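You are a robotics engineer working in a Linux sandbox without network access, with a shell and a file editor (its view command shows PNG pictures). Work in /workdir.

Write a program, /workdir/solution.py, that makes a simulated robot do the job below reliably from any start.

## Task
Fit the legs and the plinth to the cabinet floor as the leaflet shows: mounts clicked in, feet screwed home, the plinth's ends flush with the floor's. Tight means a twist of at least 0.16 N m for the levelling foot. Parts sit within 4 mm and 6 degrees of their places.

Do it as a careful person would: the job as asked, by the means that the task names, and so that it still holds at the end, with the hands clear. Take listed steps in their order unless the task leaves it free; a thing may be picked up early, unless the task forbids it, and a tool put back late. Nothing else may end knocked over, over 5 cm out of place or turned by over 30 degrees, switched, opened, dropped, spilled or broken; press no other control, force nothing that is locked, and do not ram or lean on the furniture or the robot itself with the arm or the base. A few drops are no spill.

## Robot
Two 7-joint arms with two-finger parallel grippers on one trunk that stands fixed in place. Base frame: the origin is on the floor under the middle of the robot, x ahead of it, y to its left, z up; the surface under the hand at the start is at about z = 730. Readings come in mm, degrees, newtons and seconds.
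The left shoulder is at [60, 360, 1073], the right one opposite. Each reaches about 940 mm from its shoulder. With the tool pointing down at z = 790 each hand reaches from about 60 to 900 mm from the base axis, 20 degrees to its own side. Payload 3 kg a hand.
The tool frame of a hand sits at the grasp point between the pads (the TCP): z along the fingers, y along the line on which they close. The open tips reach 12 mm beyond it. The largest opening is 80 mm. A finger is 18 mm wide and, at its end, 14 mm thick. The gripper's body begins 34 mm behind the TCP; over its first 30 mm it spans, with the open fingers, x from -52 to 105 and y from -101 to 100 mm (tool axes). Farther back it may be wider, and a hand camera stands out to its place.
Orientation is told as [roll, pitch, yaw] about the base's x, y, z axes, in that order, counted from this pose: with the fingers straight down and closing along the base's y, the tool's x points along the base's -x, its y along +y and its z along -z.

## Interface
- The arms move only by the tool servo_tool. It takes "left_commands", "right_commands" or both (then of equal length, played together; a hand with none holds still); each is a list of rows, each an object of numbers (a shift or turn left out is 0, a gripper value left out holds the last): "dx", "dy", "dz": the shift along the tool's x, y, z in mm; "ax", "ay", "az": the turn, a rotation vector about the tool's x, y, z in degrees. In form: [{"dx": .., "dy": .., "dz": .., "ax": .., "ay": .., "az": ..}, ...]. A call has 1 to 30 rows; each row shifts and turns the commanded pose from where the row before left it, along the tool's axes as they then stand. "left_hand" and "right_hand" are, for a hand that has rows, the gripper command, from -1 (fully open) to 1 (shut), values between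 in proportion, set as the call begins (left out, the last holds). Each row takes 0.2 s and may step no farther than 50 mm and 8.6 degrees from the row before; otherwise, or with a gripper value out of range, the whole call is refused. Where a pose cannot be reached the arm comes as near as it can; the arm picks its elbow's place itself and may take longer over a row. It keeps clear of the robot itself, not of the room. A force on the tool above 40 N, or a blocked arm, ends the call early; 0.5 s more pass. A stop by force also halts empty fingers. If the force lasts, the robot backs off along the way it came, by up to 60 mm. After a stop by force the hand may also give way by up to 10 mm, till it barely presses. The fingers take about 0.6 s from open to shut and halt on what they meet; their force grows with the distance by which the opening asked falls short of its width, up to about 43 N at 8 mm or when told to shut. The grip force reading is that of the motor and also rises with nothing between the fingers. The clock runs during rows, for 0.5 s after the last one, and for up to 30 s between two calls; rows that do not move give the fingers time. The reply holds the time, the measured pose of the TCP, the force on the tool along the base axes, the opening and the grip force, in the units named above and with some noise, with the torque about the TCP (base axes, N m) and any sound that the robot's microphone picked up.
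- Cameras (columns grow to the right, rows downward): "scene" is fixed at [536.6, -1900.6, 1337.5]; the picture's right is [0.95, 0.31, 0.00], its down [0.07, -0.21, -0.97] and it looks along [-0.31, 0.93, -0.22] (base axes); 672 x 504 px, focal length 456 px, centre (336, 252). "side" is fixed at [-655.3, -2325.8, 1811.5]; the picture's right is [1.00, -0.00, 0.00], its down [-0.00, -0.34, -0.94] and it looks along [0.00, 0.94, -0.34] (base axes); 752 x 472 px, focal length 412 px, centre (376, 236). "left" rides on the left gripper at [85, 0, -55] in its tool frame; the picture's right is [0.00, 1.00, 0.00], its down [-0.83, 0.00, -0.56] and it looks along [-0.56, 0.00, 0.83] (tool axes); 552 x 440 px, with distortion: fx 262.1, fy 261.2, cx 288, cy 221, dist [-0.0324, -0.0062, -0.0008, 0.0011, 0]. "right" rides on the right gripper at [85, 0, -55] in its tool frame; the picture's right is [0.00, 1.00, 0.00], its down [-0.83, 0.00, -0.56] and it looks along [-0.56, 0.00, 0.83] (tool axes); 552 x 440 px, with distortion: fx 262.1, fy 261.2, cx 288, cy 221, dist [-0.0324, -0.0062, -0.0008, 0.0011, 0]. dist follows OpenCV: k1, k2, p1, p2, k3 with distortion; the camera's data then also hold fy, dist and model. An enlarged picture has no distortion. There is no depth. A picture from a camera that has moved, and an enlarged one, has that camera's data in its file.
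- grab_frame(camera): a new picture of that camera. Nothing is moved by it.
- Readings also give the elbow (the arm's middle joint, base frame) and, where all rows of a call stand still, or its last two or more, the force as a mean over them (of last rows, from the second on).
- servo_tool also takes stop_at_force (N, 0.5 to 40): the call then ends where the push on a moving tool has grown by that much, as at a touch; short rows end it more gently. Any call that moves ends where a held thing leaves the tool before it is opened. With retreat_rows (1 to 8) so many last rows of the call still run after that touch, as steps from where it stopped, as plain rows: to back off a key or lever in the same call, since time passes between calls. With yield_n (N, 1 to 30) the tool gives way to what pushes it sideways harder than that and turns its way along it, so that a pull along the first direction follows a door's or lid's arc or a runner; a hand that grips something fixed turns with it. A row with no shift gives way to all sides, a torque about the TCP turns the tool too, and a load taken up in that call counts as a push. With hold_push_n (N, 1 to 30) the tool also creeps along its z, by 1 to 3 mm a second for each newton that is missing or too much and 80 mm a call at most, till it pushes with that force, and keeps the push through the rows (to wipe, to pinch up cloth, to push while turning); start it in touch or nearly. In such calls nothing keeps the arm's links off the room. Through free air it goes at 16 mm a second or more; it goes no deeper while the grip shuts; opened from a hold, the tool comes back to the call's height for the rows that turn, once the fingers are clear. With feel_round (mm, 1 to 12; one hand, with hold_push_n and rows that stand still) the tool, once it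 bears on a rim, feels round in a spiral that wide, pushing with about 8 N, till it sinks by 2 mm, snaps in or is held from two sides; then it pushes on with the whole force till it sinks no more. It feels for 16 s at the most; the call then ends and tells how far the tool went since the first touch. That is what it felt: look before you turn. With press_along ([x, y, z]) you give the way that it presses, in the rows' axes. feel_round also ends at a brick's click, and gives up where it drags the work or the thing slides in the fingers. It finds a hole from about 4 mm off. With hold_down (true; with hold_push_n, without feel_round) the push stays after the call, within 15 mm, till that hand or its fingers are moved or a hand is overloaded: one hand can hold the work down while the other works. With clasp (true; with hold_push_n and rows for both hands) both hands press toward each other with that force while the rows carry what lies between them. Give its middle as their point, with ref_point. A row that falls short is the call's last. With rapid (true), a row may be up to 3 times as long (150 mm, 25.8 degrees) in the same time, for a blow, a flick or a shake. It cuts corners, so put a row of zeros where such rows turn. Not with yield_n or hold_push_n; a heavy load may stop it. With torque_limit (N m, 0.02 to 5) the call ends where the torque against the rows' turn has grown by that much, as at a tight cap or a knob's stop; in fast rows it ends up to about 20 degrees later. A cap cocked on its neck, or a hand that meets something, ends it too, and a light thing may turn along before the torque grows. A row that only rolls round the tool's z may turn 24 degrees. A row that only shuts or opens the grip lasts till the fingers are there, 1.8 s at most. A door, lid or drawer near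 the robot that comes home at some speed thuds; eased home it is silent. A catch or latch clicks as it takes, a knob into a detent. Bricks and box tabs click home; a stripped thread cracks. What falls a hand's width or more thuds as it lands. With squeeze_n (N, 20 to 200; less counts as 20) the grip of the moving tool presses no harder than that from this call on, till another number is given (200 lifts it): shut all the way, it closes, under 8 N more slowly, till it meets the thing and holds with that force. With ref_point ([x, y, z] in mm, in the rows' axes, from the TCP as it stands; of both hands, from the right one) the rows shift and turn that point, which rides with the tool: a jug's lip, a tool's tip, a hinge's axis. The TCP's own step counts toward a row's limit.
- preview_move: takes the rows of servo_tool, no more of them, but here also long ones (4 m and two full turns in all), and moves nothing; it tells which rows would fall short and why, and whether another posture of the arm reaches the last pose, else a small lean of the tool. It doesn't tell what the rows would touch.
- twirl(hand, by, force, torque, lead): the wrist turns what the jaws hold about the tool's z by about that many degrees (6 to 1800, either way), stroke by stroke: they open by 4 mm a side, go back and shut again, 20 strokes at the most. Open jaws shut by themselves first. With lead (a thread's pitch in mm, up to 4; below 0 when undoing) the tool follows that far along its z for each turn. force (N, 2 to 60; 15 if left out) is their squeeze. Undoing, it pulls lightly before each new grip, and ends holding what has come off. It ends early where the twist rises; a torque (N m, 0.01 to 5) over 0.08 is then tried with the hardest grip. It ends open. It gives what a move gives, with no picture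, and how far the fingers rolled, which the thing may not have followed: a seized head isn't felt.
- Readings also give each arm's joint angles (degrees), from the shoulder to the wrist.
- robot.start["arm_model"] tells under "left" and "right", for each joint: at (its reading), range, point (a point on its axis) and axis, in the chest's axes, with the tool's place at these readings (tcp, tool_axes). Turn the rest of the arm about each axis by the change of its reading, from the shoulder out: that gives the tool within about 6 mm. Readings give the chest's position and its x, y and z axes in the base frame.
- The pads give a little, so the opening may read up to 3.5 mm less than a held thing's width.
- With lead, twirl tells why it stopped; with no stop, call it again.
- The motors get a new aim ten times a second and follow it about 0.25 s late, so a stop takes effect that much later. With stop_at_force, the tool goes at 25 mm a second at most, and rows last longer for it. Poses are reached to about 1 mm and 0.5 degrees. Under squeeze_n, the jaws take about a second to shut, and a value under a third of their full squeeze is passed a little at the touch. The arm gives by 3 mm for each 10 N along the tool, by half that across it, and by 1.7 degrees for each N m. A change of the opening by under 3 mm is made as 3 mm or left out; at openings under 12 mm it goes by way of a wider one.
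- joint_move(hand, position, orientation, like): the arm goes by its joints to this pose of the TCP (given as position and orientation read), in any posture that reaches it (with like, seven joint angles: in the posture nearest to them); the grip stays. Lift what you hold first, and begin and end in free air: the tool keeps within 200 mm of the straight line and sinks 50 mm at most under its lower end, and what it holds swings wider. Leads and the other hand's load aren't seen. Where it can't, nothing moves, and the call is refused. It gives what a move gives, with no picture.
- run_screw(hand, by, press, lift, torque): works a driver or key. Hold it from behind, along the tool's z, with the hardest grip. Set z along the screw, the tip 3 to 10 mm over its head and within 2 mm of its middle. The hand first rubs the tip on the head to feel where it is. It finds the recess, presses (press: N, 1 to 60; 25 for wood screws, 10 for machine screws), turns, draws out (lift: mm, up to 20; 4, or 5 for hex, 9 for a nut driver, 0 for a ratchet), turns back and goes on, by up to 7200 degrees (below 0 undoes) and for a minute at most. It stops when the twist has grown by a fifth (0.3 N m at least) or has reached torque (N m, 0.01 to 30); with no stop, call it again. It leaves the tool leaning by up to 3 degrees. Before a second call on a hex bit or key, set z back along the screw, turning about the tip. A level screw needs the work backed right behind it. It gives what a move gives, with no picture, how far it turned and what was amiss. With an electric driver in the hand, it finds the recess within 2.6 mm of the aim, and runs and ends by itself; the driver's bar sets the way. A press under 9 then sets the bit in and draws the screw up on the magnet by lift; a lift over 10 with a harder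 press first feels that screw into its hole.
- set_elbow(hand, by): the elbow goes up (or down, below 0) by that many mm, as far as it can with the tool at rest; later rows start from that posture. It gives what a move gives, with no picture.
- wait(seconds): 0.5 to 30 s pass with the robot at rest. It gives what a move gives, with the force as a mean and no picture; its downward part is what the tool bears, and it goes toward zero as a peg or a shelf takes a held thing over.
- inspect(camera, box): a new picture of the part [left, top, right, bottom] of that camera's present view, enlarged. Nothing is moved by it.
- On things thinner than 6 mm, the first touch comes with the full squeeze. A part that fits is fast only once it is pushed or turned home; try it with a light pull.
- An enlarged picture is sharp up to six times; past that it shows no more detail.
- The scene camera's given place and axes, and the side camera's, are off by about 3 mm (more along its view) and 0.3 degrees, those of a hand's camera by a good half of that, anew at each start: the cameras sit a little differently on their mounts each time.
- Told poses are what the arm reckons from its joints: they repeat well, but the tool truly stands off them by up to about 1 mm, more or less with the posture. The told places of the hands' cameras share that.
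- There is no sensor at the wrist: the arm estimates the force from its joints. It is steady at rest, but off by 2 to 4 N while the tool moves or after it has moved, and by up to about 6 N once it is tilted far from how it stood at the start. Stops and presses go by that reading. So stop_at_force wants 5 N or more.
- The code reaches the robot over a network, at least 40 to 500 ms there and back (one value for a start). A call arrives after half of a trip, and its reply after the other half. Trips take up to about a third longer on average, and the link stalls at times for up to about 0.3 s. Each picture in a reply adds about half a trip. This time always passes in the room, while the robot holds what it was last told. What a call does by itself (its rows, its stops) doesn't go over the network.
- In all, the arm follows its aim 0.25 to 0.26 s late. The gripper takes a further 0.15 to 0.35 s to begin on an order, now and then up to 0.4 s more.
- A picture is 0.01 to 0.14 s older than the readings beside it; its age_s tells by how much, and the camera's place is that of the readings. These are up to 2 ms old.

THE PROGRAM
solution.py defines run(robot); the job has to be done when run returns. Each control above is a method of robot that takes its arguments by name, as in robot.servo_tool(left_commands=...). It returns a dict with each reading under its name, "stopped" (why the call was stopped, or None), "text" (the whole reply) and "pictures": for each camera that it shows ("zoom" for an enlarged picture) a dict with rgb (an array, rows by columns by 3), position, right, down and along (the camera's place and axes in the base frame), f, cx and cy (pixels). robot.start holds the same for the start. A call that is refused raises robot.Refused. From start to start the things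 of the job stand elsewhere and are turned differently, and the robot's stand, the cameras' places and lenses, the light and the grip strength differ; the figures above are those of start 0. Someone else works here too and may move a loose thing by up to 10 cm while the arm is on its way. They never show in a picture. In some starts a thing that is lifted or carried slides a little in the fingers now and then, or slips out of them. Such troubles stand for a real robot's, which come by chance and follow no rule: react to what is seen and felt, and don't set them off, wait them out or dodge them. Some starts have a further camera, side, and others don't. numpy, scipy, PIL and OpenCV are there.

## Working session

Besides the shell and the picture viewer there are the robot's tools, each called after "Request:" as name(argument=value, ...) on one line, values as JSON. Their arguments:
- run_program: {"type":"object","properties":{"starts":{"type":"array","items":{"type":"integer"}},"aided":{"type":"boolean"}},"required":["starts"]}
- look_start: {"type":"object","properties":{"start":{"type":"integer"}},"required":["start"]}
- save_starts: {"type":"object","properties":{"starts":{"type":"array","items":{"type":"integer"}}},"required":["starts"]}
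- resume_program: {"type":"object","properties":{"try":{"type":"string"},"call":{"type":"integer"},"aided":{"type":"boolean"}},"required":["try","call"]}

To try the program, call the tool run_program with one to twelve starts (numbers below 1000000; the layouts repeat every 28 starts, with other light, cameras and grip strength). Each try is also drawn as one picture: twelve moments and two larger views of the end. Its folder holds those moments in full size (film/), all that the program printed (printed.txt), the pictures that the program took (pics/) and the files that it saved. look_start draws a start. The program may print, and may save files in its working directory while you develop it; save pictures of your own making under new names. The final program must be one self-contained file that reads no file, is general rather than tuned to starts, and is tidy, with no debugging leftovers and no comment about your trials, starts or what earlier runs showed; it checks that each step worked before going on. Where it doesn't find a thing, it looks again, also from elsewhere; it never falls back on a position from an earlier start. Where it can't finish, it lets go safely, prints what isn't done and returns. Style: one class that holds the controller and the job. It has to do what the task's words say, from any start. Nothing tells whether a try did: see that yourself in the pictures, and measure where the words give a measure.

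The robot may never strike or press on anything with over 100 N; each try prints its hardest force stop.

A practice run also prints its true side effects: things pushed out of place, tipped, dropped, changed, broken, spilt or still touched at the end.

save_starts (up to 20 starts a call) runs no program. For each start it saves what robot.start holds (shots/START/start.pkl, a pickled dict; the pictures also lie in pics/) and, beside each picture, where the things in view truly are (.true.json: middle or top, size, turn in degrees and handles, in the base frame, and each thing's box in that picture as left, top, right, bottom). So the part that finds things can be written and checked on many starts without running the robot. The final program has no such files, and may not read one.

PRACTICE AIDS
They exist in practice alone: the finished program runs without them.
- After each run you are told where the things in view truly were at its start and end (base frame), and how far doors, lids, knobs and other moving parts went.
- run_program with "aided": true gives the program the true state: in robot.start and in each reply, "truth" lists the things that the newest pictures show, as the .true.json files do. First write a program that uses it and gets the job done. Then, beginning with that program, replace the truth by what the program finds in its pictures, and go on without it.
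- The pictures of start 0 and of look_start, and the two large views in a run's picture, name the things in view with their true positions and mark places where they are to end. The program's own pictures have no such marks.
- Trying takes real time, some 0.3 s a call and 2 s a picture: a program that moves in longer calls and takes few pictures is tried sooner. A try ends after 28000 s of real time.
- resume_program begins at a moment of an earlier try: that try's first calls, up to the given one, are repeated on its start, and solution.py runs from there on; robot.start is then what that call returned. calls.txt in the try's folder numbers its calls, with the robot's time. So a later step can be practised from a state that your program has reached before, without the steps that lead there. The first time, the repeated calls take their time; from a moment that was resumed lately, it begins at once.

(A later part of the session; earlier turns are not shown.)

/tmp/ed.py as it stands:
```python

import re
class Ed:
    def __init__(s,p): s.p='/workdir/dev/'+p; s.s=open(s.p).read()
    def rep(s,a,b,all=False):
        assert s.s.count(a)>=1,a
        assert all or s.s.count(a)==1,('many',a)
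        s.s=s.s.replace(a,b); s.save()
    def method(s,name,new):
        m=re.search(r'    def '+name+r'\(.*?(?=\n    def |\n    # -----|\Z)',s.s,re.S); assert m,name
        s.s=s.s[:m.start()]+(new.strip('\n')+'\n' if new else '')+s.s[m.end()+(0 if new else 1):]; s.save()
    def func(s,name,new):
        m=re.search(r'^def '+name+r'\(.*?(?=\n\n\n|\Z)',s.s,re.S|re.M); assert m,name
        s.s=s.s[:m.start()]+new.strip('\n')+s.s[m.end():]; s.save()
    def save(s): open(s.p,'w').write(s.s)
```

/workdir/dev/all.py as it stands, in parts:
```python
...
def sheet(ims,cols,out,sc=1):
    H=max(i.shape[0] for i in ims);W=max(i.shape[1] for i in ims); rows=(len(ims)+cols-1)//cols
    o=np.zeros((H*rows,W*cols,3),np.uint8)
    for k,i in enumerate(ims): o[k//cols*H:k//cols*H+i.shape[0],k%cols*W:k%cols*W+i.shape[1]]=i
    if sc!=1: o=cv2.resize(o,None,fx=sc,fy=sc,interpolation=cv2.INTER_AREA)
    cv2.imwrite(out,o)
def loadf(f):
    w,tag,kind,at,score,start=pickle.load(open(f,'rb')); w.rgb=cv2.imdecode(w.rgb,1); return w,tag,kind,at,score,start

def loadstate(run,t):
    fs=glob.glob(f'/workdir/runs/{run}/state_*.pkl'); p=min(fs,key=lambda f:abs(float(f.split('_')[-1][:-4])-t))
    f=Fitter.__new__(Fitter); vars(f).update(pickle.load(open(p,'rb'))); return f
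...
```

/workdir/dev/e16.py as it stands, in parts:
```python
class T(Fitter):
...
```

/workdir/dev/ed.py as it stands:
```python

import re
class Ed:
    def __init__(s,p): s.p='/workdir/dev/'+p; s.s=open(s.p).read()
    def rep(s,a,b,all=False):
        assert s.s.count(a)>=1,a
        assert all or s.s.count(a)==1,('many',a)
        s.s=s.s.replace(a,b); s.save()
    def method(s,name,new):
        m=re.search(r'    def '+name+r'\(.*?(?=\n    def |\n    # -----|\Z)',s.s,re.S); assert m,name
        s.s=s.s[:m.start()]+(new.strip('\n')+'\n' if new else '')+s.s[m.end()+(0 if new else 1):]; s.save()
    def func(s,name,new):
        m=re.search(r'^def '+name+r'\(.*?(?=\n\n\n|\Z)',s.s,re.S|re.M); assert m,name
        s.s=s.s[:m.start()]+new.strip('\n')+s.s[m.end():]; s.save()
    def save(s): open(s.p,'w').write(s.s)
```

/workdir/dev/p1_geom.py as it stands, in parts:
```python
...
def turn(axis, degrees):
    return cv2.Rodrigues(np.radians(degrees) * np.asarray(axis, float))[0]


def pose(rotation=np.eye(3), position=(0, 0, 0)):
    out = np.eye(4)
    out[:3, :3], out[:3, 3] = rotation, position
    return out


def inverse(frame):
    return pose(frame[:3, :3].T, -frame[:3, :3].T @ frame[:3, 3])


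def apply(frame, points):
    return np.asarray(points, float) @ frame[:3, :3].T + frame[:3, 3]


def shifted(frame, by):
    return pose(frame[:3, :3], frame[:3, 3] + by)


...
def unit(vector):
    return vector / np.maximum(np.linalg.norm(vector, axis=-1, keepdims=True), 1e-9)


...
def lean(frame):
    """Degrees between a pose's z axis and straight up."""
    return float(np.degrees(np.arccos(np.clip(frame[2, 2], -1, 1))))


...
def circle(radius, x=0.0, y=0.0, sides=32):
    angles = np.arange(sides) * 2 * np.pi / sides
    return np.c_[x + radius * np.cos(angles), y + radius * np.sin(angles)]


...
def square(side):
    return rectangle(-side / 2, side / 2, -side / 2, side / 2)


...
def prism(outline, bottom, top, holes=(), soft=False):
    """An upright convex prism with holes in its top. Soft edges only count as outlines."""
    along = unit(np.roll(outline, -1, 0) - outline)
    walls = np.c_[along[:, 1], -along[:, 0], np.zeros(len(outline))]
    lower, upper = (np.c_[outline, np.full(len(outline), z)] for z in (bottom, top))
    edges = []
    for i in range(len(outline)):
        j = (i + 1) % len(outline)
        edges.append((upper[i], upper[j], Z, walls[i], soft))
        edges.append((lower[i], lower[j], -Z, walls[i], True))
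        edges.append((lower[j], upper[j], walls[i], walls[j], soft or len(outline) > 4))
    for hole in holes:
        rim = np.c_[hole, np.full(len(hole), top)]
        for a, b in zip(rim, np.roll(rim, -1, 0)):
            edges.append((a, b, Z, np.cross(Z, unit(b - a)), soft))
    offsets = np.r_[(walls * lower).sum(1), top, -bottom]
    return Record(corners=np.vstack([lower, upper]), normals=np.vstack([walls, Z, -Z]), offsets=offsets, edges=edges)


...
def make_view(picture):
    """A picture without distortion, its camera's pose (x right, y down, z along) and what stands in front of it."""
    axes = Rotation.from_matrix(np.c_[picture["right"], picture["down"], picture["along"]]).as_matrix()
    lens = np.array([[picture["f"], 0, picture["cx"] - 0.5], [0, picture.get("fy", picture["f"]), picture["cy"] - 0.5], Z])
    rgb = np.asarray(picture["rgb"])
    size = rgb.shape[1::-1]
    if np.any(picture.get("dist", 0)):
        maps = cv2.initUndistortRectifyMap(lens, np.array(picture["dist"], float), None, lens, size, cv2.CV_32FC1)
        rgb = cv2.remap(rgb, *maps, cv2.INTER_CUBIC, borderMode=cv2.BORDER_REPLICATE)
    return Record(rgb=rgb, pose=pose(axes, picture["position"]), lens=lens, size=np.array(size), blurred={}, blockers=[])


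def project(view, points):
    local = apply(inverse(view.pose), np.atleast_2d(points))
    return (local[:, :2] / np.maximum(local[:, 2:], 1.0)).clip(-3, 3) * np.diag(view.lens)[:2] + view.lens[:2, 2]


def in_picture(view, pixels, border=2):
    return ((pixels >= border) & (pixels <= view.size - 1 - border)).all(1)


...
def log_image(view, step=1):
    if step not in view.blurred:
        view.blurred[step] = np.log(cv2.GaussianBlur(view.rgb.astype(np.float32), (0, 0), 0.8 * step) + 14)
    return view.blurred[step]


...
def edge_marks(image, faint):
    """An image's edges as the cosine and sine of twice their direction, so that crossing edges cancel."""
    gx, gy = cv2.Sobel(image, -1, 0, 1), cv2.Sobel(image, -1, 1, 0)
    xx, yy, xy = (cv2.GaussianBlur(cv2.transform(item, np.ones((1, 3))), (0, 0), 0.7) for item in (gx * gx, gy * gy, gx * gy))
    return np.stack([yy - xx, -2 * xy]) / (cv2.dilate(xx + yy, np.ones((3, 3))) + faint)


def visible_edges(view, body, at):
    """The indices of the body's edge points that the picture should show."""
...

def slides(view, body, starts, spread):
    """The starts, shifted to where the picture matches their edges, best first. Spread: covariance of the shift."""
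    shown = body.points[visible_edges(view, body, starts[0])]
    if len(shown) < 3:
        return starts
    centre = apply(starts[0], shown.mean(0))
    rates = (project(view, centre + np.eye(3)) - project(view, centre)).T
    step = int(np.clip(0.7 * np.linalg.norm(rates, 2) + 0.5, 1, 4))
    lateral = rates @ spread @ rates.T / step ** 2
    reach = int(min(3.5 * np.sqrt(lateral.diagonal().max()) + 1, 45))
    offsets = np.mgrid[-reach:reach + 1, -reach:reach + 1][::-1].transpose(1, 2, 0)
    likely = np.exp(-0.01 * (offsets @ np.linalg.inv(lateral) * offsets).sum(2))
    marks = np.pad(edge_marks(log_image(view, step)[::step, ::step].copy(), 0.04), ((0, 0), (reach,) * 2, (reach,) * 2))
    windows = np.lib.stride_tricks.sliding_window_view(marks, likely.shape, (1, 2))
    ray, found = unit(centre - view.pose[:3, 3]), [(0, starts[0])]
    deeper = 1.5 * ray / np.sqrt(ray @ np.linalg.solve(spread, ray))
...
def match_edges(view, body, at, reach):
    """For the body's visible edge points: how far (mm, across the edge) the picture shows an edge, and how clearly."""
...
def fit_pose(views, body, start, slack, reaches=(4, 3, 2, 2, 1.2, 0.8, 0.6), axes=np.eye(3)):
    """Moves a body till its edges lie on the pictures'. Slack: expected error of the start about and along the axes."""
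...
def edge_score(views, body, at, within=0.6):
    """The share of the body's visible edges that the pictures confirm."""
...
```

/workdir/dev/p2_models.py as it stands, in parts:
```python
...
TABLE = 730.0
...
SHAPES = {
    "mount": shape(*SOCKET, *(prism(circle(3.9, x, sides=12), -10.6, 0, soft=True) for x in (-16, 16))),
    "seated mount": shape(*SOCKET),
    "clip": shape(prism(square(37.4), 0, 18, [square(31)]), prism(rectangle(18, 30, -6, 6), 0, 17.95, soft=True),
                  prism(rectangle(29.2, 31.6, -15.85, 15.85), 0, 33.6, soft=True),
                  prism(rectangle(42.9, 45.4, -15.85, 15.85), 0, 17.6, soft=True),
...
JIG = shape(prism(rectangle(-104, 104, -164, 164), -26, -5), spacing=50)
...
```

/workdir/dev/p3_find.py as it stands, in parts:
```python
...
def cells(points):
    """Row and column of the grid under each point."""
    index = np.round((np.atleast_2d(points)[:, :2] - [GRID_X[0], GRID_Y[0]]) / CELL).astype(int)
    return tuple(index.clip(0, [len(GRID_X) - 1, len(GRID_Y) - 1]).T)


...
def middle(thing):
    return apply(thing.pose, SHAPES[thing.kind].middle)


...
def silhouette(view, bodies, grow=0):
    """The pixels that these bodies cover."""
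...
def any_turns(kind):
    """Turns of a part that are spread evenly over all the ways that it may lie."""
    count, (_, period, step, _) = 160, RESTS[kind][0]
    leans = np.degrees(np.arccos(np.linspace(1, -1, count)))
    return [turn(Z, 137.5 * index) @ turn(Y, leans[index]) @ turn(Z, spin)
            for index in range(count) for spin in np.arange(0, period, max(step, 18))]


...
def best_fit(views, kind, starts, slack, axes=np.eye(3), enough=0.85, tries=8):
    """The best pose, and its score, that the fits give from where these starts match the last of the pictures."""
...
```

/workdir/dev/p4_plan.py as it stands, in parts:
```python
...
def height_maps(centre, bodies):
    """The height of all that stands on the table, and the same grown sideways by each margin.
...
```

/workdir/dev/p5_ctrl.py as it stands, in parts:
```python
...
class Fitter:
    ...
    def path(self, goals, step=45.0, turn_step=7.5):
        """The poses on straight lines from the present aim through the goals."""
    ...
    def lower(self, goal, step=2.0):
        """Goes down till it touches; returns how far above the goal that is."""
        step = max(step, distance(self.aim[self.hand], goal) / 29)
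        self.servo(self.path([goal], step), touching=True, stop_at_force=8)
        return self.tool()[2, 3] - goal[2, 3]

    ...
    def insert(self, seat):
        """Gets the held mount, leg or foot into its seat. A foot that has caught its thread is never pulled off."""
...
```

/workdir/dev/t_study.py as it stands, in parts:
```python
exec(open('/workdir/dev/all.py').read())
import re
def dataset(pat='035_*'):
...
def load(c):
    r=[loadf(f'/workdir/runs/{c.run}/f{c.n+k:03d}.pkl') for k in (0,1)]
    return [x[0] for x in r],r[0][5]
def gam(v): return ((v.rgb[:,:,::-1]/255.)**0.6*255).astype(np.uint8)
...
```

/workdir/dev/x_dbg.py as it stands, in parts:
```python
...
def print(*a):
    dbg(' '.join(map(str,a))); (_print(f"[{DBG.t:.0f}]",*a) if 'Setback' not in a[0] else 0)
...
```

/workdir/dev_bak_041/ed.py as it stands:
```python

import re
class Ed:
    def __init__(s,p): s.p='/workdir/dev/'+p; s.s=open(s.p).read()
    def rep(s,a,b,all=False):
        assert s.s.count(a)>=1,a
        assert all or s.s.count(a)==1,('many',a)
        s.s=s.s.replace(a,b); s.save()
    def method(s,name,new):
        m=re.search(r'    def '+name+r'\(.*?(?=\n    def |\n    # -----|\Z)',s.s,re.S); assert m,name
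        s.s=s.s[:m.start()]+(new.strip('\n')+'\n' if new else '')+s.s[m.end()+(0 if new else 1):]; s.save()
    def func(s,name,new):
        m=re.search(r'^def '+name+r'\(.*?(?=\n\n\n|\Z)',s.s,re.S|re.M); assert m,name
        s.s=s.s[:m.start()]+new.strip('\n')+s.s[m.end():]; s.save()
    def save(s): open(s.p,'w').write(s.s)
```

View /tmp/s.png

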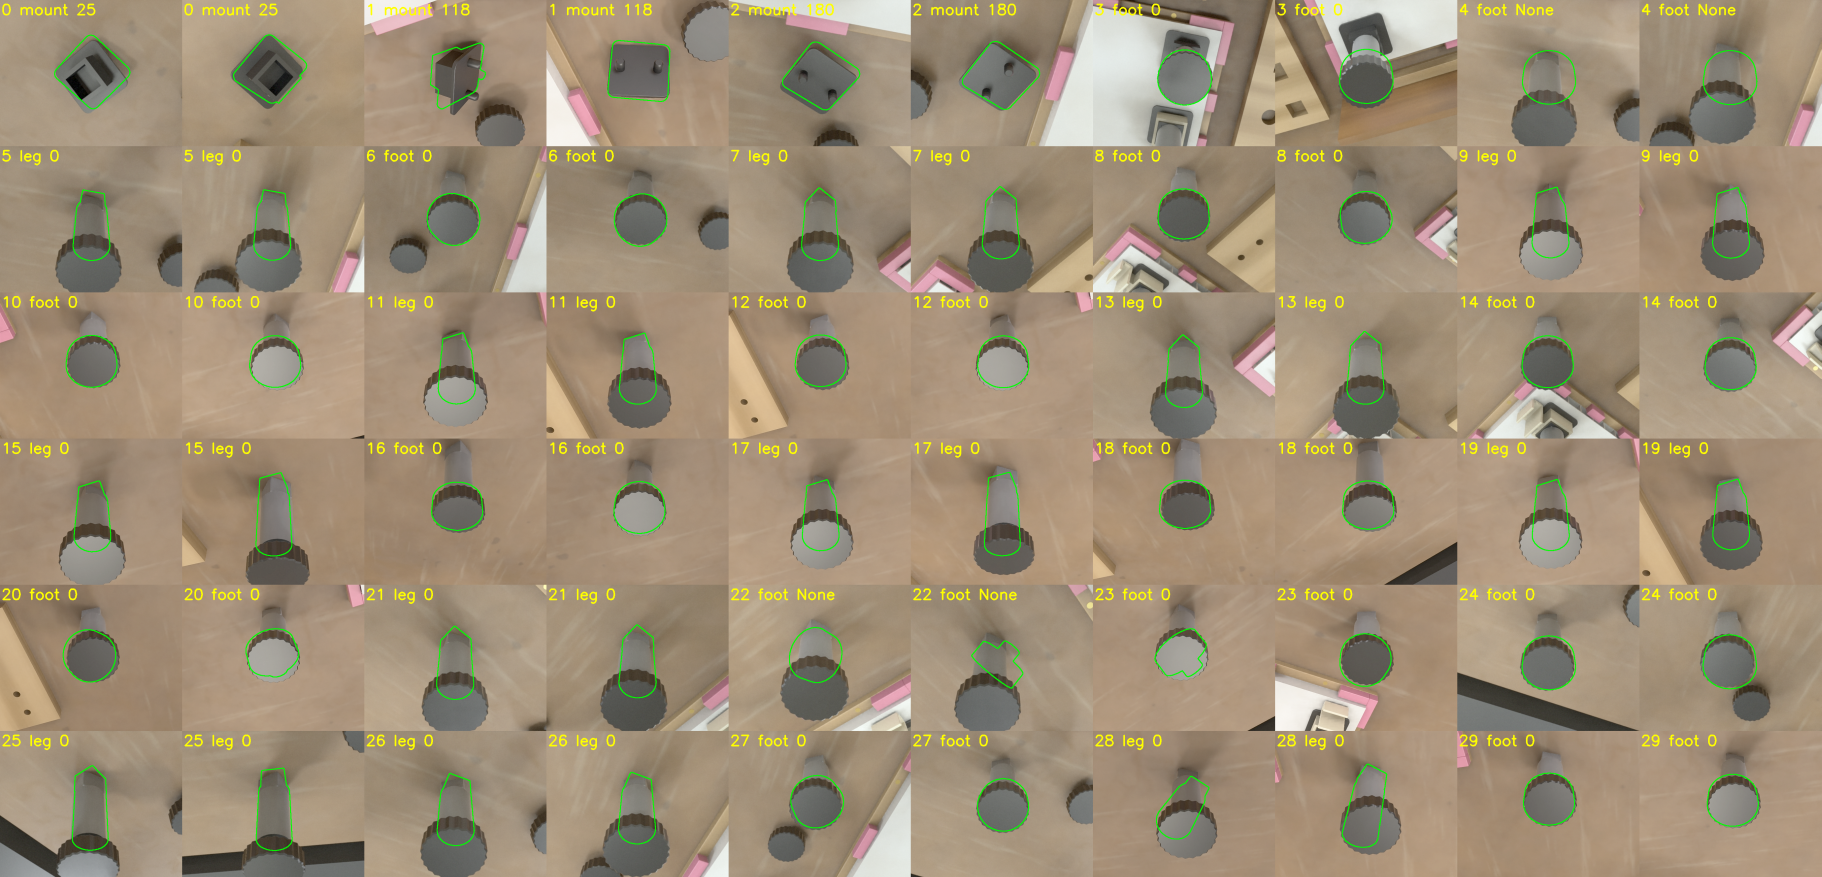

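View /tmp/s2.png

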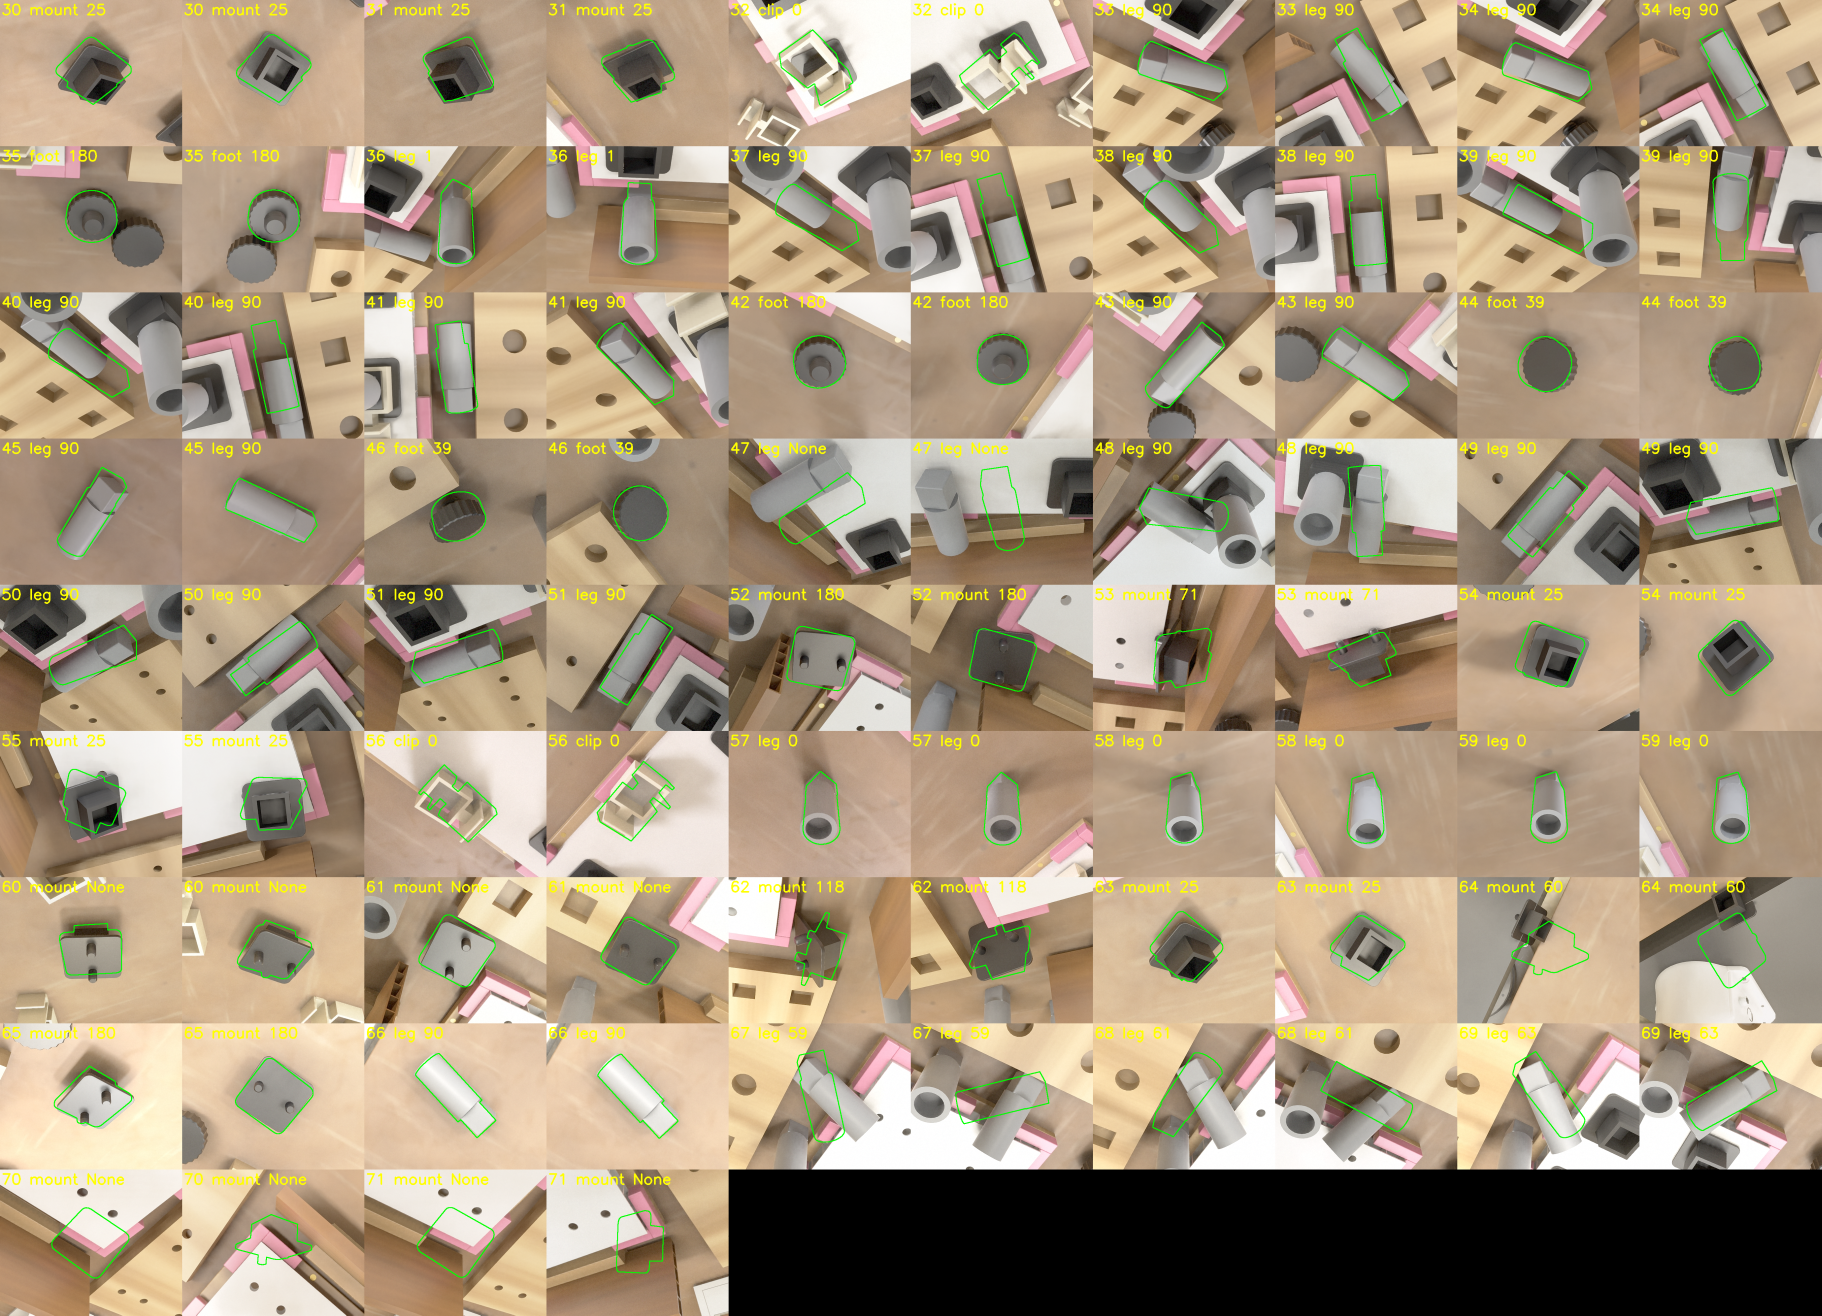

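```bash
cd /workdir; cat > /tmp/ed1.py <<'EOF'
import sys; sys.path.insert(0,'/workdir/dev')
from ed import Ed
e=Ed('p1_geom.py')
e.rep('''def slides(view, body, starts, spread):
    """The starts, shifted to where the picture matches their edges, best first. Spread: covariance of the shift."""''',
'''def slides(view, body, starts, spread, grain=0.7):
    """The starts, shifted to where the picture matches their edges, best first.

    Spread is the covariance of the shift and grain the size, in mm, of the pixels that are compared.
    """''')
e.rep('''step = int(np.clip(0.7 * np.linalg.norm(rates, 2) + 0.5, 1, 4))''','''step = int(np.clip(grain * np.linalg.norm(rates, 2) + 0.5, 1, 6 * grain))''')
EOF
python3 /tmp/ed1.py; cat > dev/t_study2.py <<'EOF'
import sys; __name__='x'
exec(open('/workdir/dev/t_study.py').read())
GR=float(sys.argv[1]); TOP=int(sys.argv[2])
def any_fit(views, kind, spot, ground):
    body, fits = SHAPES[kind], []
    starts = [pose(rotation, spot - rotation @ body.middle) for rotation in any_turns(kind)]
    for view, other in (views, views[::-1]):
        axes = view.pose[:3, :3]
        bare = Record(**{**vars(view), "blockers": []})
        rough = slides(bare, body, starts, axes * np.square([12, 12, 1]) @ axes.T, GR)[:TOP]
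        own = [fit_pose([view], body, start, [12, 12, 12, 4, 4, 12], (6, 5, 4, 3, 2, 2, 1.2, 1.2), axes) for start in rough]
        scores = [edge_score([view], body, at) for at in own]
        for index in np.argsort(scores)[:-7:-1]:
            axes = np.linalg.svd([middle(Record(kind=kind,pose=own[index])) - view.pose[:3, 3]])[2][::-1].T
            at, score = best_fit([other], kind, [own[index]], [2.5, 2.5, 2.5, 1.5, 1.5, 10], axes, tries=3)
            skin = apply(at, body.skin)
            buried = np.mean(skin[:, 2] < ground[cells(skin)] - 4)
            fits.append((at, (score + scores[index]) / 2 * max(1 - 2 * buried, 0), scores[index], score, buried))
    return sorted(fits, key=lambda fit: -fit[1])
D=dataset(); sel=[int(a) for a in sys.argv[4:]] or [0,1,2,3,4,6]+list(range(30,72)); ims=[]
for i in sel[int(sys.argv[3])::2] if sys.argv[3]!='a' else sel:
    c=D[i]; V,start=load(c); f=loadstate(c.run,200); t0=time.time()
    ground=height_maps(middle(f.floor),[(SHAPES['floor'],f.floor.pose),(JIG,f.floor.pose)])[0]
    F=any_fit(V,c.kind,apply(start,SHAPES[c.kind].middle),ground); at=F[0][0]; m=apply(at,SHAPES[c.kind].middle)
    alt=next((x for x in F if abs(lean(x[0])-lean(at))>20),None)
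    print(i,c.kind,'true',c.tilt,'got %.0f'%lean(at),np.round(F[0][1:],2).tolist(),None if c.true is None else np.round(m-c.true).tolist(),'alt',alt and (round(lean(alt[0])),round(alt[1],2)),'%.0fs'%(time.time()-t0),flush=True)
    pickle.dump(at,open(f'/tmp/fit{i}.pkl','wb'))
EOF
(python3 dev/t_study2.py 1.6 30 0 > /tmp/o0.txt 2>&1 &  python3 dev/t_study2.py 1.6 30 1 > /tmp/o1.txt 2>&1; wait); sort -n /tmp/o0.txt /tmp/o1.txt
```

```text
0 mount true 25 got 25 [0.79, 0.88, 0.71, 0.0] [-1.0, -1.0, -0.0] alt (154, np.float64(0.49)) 5s
1 mount true 118 got 117 [0.91, 0.92, 0.9, 0.0] [-1.0, 0.0, -0.0] alt (91, np.float64(0.37)) 4s
2 mount true 180 got 180 [0.85, 0.85, 0.85, 0.0] [-2.0, 1.0, -1.0] alt (108, np.float64(0.38)) 4s
3 foot true 0 got 4 [0.72, 0.71, 0.74, 0.0] [2.0, -1.0, 2.0] alt (33, np.float64(0.59)) 3s
4 foot true None got 4 [0.54, 0.44, 0.64, 0.0] None alt (29, np.float64(0.42)) 3s
6 foot true 0 got 35 [0.64, 0.8, 0.47, 0.0] [1.0, -3.0, 5.0] alt None 3s
30 mount true 25 got 25 [0.87, 0.93, 0.8, 0.0] [1.0, 0.0, 2.0] alt (160, np.float64(0.49)) 5s
31 mount true 25 got 26 [0.91, 0.9, 0.92, 0.0] [2.0, 1.0, 2.0] alt (92, np.float64(0.42)) 5s
32 clip true 0 got 116 [0.58, 0.7, 0.45, 0.0] [17.0, 4.0, 16.0] alt (178, np.float64(0.58)) 10s
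33 leg true 90 got 90 [0.86, 0.9, 0.83, 0.0] [3.0, -2.0, -1.0] alt (110, np.float64(0.43)) 4s
34 leg true 90 got 90 [0.9, 0.93, 0.87, 0.0] [2.0, -2.0, -3.0] alt (132, np.float64(0.39)) 4s
35 foot true 180 got 33 [0.63, 0.79, 0.47, 0.0] [-2.0, -1.0, -1.0] alt (3, np.float64(0.47)) 3s
36 leg true 1 got 1 [0.81, 0.81, 0.81, 0.0] [2.0, -2.0, -2.0] alt (178, np.float64(0.6)) 5s
37 leg true 90 got 92 [0.81, 0.73, 0.9, 0.0] [2.0, -1.0, -2.0] alt (126, np.float64(0.38)) 4s
38 leg true 90 got 90 [0.91, 0.92, 0.89, 0.0] [2.0, -1.0, -3.0] alt (110, np.float64(0.41)) 4s
39 leg true 90 got 90 [0.85, 0.93, 0.77, 0.0] [1.0, -0.0, -0.0] alt (121, np.float64(0.39)) 5s
40 leg true 90 got 91 [0.86, 0.79, 0.92, 0.0] [2.0, 0.0, -0.0] alt (141, np.float64(0.48)) 4s
41 leg true 90 got 90 [0.91, 0.93, 0.9, 0.0] [3.0, -1.0, -2.0] alt (132, np.float64(0.41)) 4s
42 foot true 180 got 24 [0.5, 0.78, 0.41, 0.08] [-2.0, 0.0, -7.0] alt (2, np.float64(0.43)) 3s
43 leg true 90 got 90 [0.76, 0.7, 0.82, 0.0] [-0.0, -3.0, -3.0] alt (149, 0.0) 5s
44 foot true 39 got 32 [0.64, 0.77, 0.52, 0.0] [1.0, 3.0, 2.0] alt None 3s
45 leg true 90 got 91 [0.66, 0.66, 0.65, 0.0] [4.0, -1.0, -2.0] alt (113, np.float64(0.4)) 5s
46 foot true 39 got 40 [0.74, 0.71, 0.76, 0.0] [3.0, -3.0, 4.0] alt (98, np.float64(0.48)) 3s
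47 leg true None got 114 [0.47, 0.64, 0.3, 0.0] None alt (43, np.float64(0.43)) 4s
48 leg true 90 got 90 [0.73, 0.63, 0.84, 0.0] [3.0, 2.0, 2.0] alt (151, np.float64(0.41)) 4s
49 leg true 90 got 90 [0.65, 0.87, 0.81, 0.11] [4.0, -3.0, 3.0] alt (112, np.float64(0.42)) 4s
50 leg true 90 got 90 [0.87, 0.91, 0.83, 0.0] [3.0, -2.0, 3.0] alt (40, np.float64(0.44)) 4s
51 leg true 90 got 90 [0.81, 0.87, 0.75, 0.0] [2.0, -3.0, 2.0] alt (142, np.float64(0.4)) 4s
52 mount true 180 got 179 [0.91, 0.89, 0.94, 0.0] [1.0, 1.0, -1.0] alt (157, np.float64(0.35)) 5s
53 mount true 71 got 77 [0.49, 0.66, 0.32, 0.0] [20.0, 36.0, -4.0] alt (130, np.float64(0.47)) 5s
54 mount true 25 got 25 [0.88, 0.88, 0.88, 0.0] [-4.0, 2.0, -3.0] alt (156, np.float64(0.39)) 5s
55 mount true 25 got 25 [0.74, 0.81, 0.89, 0.06] [-1.0, 4.0, -4.0] alt (149, np.float64(0.44)) 5s
56 clip true 0 got 0 [0.73, 0.63, 0.83, 0.0] [-2.0, 2.0, -0.0] alt (94, np.float64(0.34)) 11s
57 leg true 0 got 0 [0.77, 0.75, 0.8, 0.0] [-3.0, 0.0, -1.0] alt (179, np.float64(0.43)) 4s
58 leg true 0 got 0 [0.88, 0.85, 0.91, 0.0] [-2.0, 3.0, -3.0] alt (39, np.float64(0.39)) 4s
59 leg true 0 got 0 [0.88, 0.85, 0.9, 0.0] [-1.0, 3.0, -3.0] alt (180, np.float64(0.56)) 4s
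60 mount true None got 180 [0.86, 0.84, 0.88, 0.0] None alt (142, np.float64(0.27)) 5s
61 mount true None got 179 [0.88, 0.87, 0.88, 0.0] None alt (135, np.float64(0.45)) 4s
62 mount true 118 got 118 [0.8, 0.84, 0.88, 0.03] [-2.0, 2.0, 1.0] alt (40, np.float64(0.39)) 5s
63 mount true 25 got 25 [0.87, 0.93, 0.8, 0.0] [-2.0, 1.0, 4.0] alt (159, np.float64(0.58)) 4s
64 mount true 60 got 111 [0.35, 0.47, 0.22, 0.0] [-1.0, -8.0, 137.0] alt (86, np.float64(0.33)) 6s
65 mount true 180 got 180 [0.94, 0.97, 0.91, 0.0] [-0.0, 0.0, -2.0] alt (123, np.float64(0.36)) 4s
66 leg true 90 got 91 [0.68, 0.68, 0.68, 0.0] [-1.0, -1.0, -3.0] alt (116, np.float64(0.35)) 5s
67 leg true 59 got 60 [0.85, 0.87, 0.86, 0.01] [0.0, 1.0, -3.0] alt (123, np.float64(0.59)) 4s
68 leg true 61 got 61 [0.8, 0.81, 0.84, 0.01] [0.0, 1.0, -3.0] alt (125, np.float64(0.44)) 5s
69 leg true 63 got 62 [0.78, 0.74, 0.86, 0.01] [1.0, 0.0, -2.0] alt (116, np.float64(0.56)) 5s
70 mount true None got 92 [0.36, 0.57, 0.15, 0.0] None alt (51, np.float64(0.35)) 6s
71 mount true None got 133 [0.55, 0.51, 0.59, 0.0] None alt (47, np.float64(0.38)) 6s
```

```bash
cd /workdir; cat > /tmp/b.py <<'EOF'
import sys; __name__='x'
exec(open('/workdir/dev/t_study.py').read())
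def over(v,kind,at,txt=''):
    im=gam(v).copy(); f=match_edges(v,SHAPES[kind],at,1.0)
    if f:
        for p,m,c in zip(project(v,f.points),f.miss,f.clarity):
            col=(0,255,0) if abs(m)<max(0.4,f.grain) and c>0.4 else (0,0,255) if c>0.4 else (255,128,0)
            cv2.circle(im,(int(p[0]*16),int(p[1]*16)),24,col,-1,cv2.LINE_AA,4)
    cv2.putText(im,txt+' %.2f'%edge_score([v],SHAPES[kind],at),(104,74),0,0.8,(0,255,255),2)
    return im[50:390,100:450]
D=dataset(); ims=[]
for i in (35,42,6,32,53):
    c=D[i]; V,start=load(c); got=pickle.load(open(f'/tmp/fit{i}.pkl','rb'))
    for v in V:
        if c.kind=='foot':
            R=turn(X,c.tilt); st=[pose(R,c.true-R@SHAPES['foot'].middle)]
        else: st=[loadf(f'/workdir/runs/{c.run}/f{c.n:03d}.pkl')[3]]
        at,s=best_fit([v],c.kind,st,[3,3,3,3,3,3]); ims.append(over(v,c.kind,at,f'{i} true'))
    for v in V: ims.append(over(v,c.kind,got,'got'))
sheet(ims,4,'/tmp/s.png')
EOF
python3 /tmp/b.py
```

```text
(no output)
```

View /tmp/s.png

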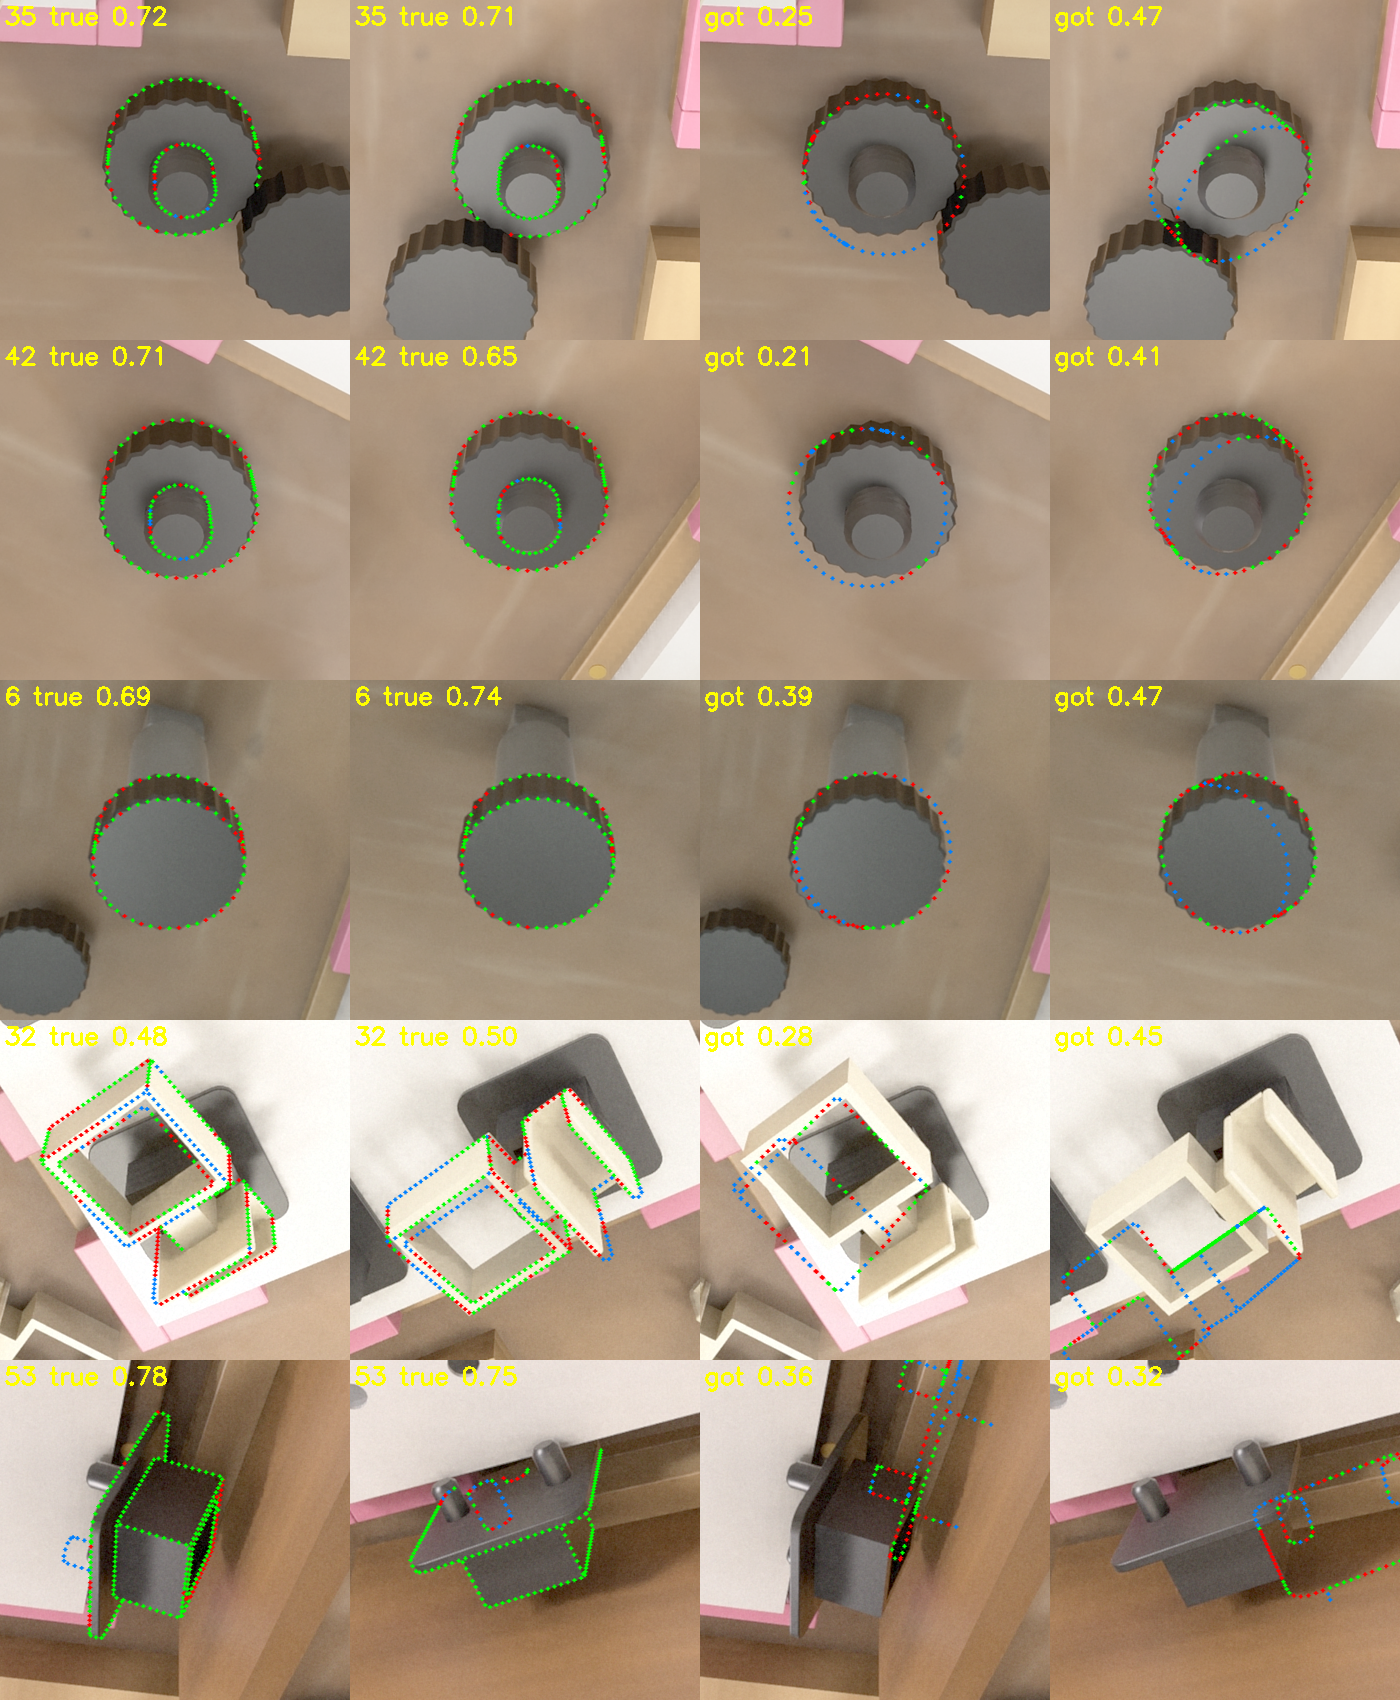

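```bash
cd /workdir; cp dev_bak_041/p1_geom.py dev/p1_geom.py; cat > /tmp/ed1.py <<'EOF'
import sys; sys.path.insert(0,'/workdir/dev')
from ed import Ed
e=Ed('p1_geom.py')
e.rep("edges.append((lower[i], lower[j], -Z, walls[i], True))","edges.append((lower[i], lower[j], -Z, walls[i], soft))")
e.func('slides','''def edge_stencil(view, body, at):
    """The pixels of the body's visible edges, and their directions in the form of edge marks."""
    index = visible_edges(view, body, at)[::2]
    points = apply(at, body.points[index])
    pixels = project(view, points)
    along = project(view, points + 0.1 * body.tangents[index] @ at[:3, :3].T) - pixels
    doubled = 2 * np.arctan2(along[:, 0], along[:, 1])
    return pixels, np.float32([np.cos(doubled), np.sin(doubled)]) / (len(index) + 20)


def slides(view, body, starts, spread):
    """The starts, shifted to where the picture matches their edges, best first. Spread: covariance of the shift."""
    shown = body.points[visible_edges(view, body, starts[0])]
    if len(shown) < 3:
        return starts
    centre = apply(starts[0], shown.mean(0))
    rates = (project(view, centre + np.eye(3)) - project(view, centre)).T
    step = int(np.clip(0.7 * np.linalg.norm(rates, 2) + 0.5, 1, 4))
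    lateral = rates @ spread @ rates.T / step ** 2
    reach = int(min(3.5 * np.sqrt(lateral.diagonal().max()) + 1, 45))
    offsets = np.mgrid[-reach:reach + 1, -reach:reach + 1][::-1].transpose(1, 2, 0)
    likely = np.exp(-0.01 * (offsets @ np.linalg.inv(lateral) * offsets).sum(2))
    marks = np.pad(edge_marks(log_image(view, step)[::step, ::step].copy(), 0.04), ((0, 0), (reach,) * 2, (reach,) * 2))
    windows = np.lib.stride_tricks.sliding_window_view(marks, likely.shape, (1, 2))
    ray, found = unit(centre - view.pose[:3, 3]), [(0, starts[0])]
    deeper = 1.5 * ray / np.sqrt(ray @ np.linalg.solve(spread, ray))
    for start in (shifted(start, k * deeper) for start in starts for k in ((0, 1, -1) if deeper @ ray > 3 else (0,))):
        pixels, stencil = edge_stencil(view, body, start)
        columns, rows = np.int32(pixels / step).T
        merit = np.einsum("ij,ijkl->kl", stencil, windows[:, rows, columns]) * likely
        peaks = (merit == ndimage.maximum_filter(merit, 5)) & (merit > 0.75 * merit.max())
        found += [(value, shifted(start, spread @ rates.T @ np.linalg.solve(lateral, offset) / step))
                  for value, offset in zip(merit[peaks], offsets[peaks])]
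    return [start for _, start in sorted(found, key=lambda each: -each[0])]
''')
e=Ed('p3_find.py')
e.func('stray','''def patch_round(view, image, spot):
    """A view's image round a spot in pixels of 1.7 mm, and a smaller view in which to draw stencils to slide over it."""
    zoom = apply(inverse(view.pose), spot)[2] / view.lens[1, 1] / 1.7
    warp = np.c_[zoom * np.eye(3)[:, :2], [*(36 - zoom * project(view, spot)[0]), 1]]
    image = cv2.warpAffine(image, warp[:2] + [0, 0, 32], (136, 136), borderMode=cv2.BORDER_REPLICATE)
    return Record(image=image, pose=view.pose, lens=warp @ view.lens, size=np.array([72, 72]), blockers=[])


def any_poses(patches, kind, spot, stencil):
    """A part near a spot in all its turns, best first by how well its stencils match the patches, with these merits."""
    body, places, found = SHAPES[kind], spot + np.mgrid[-33:34:2.2, -33:34:2.2, -24:25:4].reshape(3, -1).T, []
    shifts = [np.int32(np.round(project(patch, places)) - 4).clip(0, 64) @ [1, 65] for patch in patches]
    for rotation in any_turns(kind):
        at = pose(rotation, spot - rotation @ body.middle)
        merit = sum(cv2.matchTemplate(patch.image, stencil(patch, body, at), cv2.TM_CCORR).ravel()[shift]
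                    for patch, shift in zip(patches, shifts))
        merit[places[:, 2] - spot[2] + apply(at, body.corners)[:, 2].min() < TABLE - 7] = -np.inf
        found.append((shifted(at, places[merit.argmax()] - spot), merit.max()))
    return sorted(found, key=lambda each: -each[1])


def stray(views, kind, spot):
    """A part near a spot, turned any way, whose silhouettes best cover what is new in the views."""
    patches = sorted((patch_round(view, view.news, spot) for view in views if in_picture(view, project(view, spot))[0]),
                     key=lambda patch: -np.abs(patch.image[44:92, 44:92]).sum())[:4]
    at, score = any_poses(patches, kind, spot, lambda patch, *body: np.float32(silhouette(patch, [body])))[0]
    return Record(kind=kind, score=score, pose=at, pegs_known=False, moves=0)


def drawn_edges(patch, body, at):
    image, (pixels, stencil) = np.zeros((*patch.size, 2), np.float32), edge_stencil(patch, body, at)
    np.add.at(image, tuple(np.int32(np.round(pixels)).T[::-1]), stencil.T)
    return image


def free_fit(views, kind, spot, ground):
    """The pose of a part near a spot, turned any way and above the ground, that close views confirm best, and its score.

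    The views disagree by a few mm, so each is scored after a small fit of its own.
    """
    body, fits = SHAPES[kind], []
    patches = [patch_round(view, log_image(view, 4), spot) for view in views]
    for patch in patches:
        patch.image = np.dstack(edge_marks(patch.image, 0.04))
    for start, _ in any_poses(patches, kind, spot, drawn_edges)[:30]:
        at = fit_pose(views, body, start, [12, 12, 12, 5, 5, 5], (7, 6, 5, 4, 4, 3))
        own = [fit_pose([view], body, at, [2, 2, 2, 2, 2, 2], (3, 3, 2, 1.2, 0.8)) for view in views]
        skin = apply(at, body.skin)
        buried = np.mean(skin[:, 2] < ground[cells(skin)] - 5)
        fits.append((at, np.mean([edge_score([view], body, each) for view, each in zip(views, own)]) - buried))
    return max(fits, key=lambda fit: fit[1])
''')
EOF
python3 /tmp/ed1.py; cat > dev/t_study2.py <<'EOF'
import sys; __name__='x'
exec(open('/workdir/dev/t_study.py').read())
D=dataset(); sel=[int(a) for a in sys.argv[2:]] or [0,1,2,3,4,6]+list(range(30,72)); ims=[]
for i in sel[int(sys.argv[1])::2] if sys.argv[1]!='a' else sel:
    c=D[i]; V,start=load(c); f=loadstate(c.run,200); t0=time.time()
    ground=height_maps(middle(f.floor),[(SHAPES['floor'],f.floor.pose),(JIG,f.floor.pose)])[0]
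    at,s=free_fit(V,c.kind,apply(start,SHAPES[c.kind].middle),ground); m=apply(at,SHAPES[c.kind].middle)
    bad=c.true is None or abs(lean(at)-c.tilt)>6 or np.linalg.norm(m-c.true)>7
    print(i,c.kind,c.tilt,'%.0f %.2f'%(lean(at),s),(None if c.true is None else np.round(m-c.true).tolist()) if bad else '','%.0fs'%(time.time()-t0),'BAD'*int(bad),flush=True)
    pickle.dump(at,open(f'/tmp/fit{i}.pkl','wb'))
EOF
cat > /tmp/par.sh <<'EOF'
export OMP_NUM_THREADS=1 OPENBLAS_NUM_THREADS=1
(python3 $1 0 > /tmp/o0.txt 2>&1 &  python3 $1 1 > /tmp/o1.txt 2>&1; wait); sort -n /tmp/o0.txt /tmp/o1.txt
EOF
sh /tmp/par.sh dev/t_study2.py | paste - - -
```

```text
0 mount 25 25 0.79  7s 	1 mount 118 117 0.90  7s 	2 mount 180 177 0.79  6s 
3 foot 0 1 0.75  3s 	4 foot None 43 0.27 None 3s BAD	6 foot 0 3 0.77  3s 
30 mount 25 26 0.87  7s 	31 mount 25 26 0.83  7s 	32 clip 0 1 0.76  20s 
33 leg 90 82 0.66 [2.0, -2.0, 4.0] 4s BAD	34 leg 90 90 0.89  5s 	35 foot 180 177 0.70  3s 
36 leg 1 1 0.81  5s 	37 leg 90 89 0.67 [21.0, -2.0, -3.0] 4s BAD	38 leg 90 82 0.67 [1.0, -2.0, 3.0] 4s BAD
39 leg 90 94 0.57  5s 	40 leg 90 91 0.74  5s 	41 leg 90 92 0.88  5s 
42 foot 180 178 0.68  3s 	43 leg 90 89 0.74  5s 	44 foot 39 42 0.71  3s 
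45 leg 90 92 0.64  5s 	46 foot 39 38 0.59  3s 	47 leg None 119 0.40 None 5s BAD
48 leg 90 26 0.48 [-19.0, -35.0, 12.0] 5s BAD	49 leg 90 95 0.57  5s 	50 leg 90 95 0.58  5s 
51 leg 90 90 0.57  4s 	52 mount 180 179 0.86  7s 	53 mount 71 132 0.60 [38.0, -7.0, -11.0] 7s BAD
54 mount 25 25 0.88  8s 	55 mount 25 24 0.81  7s 	56 clip 0 2 0.73  20s 
57 leg 0 0 0.77  5s 	58 leg 0 1 0.67  5s 	59 leg 0 1 0.69  5s 
60 mount None 178 0.91 None 7s BAD	61 mount None 179 0.87 None 7s BAD	62 mount 118 119 0.83  6s 
63 mount 25 25 0.86  7s 	64 mount 60 82 0.35 [9.0, -6.0, 93.0] 7s BAD	65 mount 180 180 0.94  7s 
66 leg 90 91 0.68  4s 	67 leg 59 59 0.86  4s 	68 leg 61 61 0.82  4s 
69 leg 63 64 0.80  5s 	70 mount None 91 0.43 None 7s BAD	71 mount None 47 0.39 None 7s BAD
```

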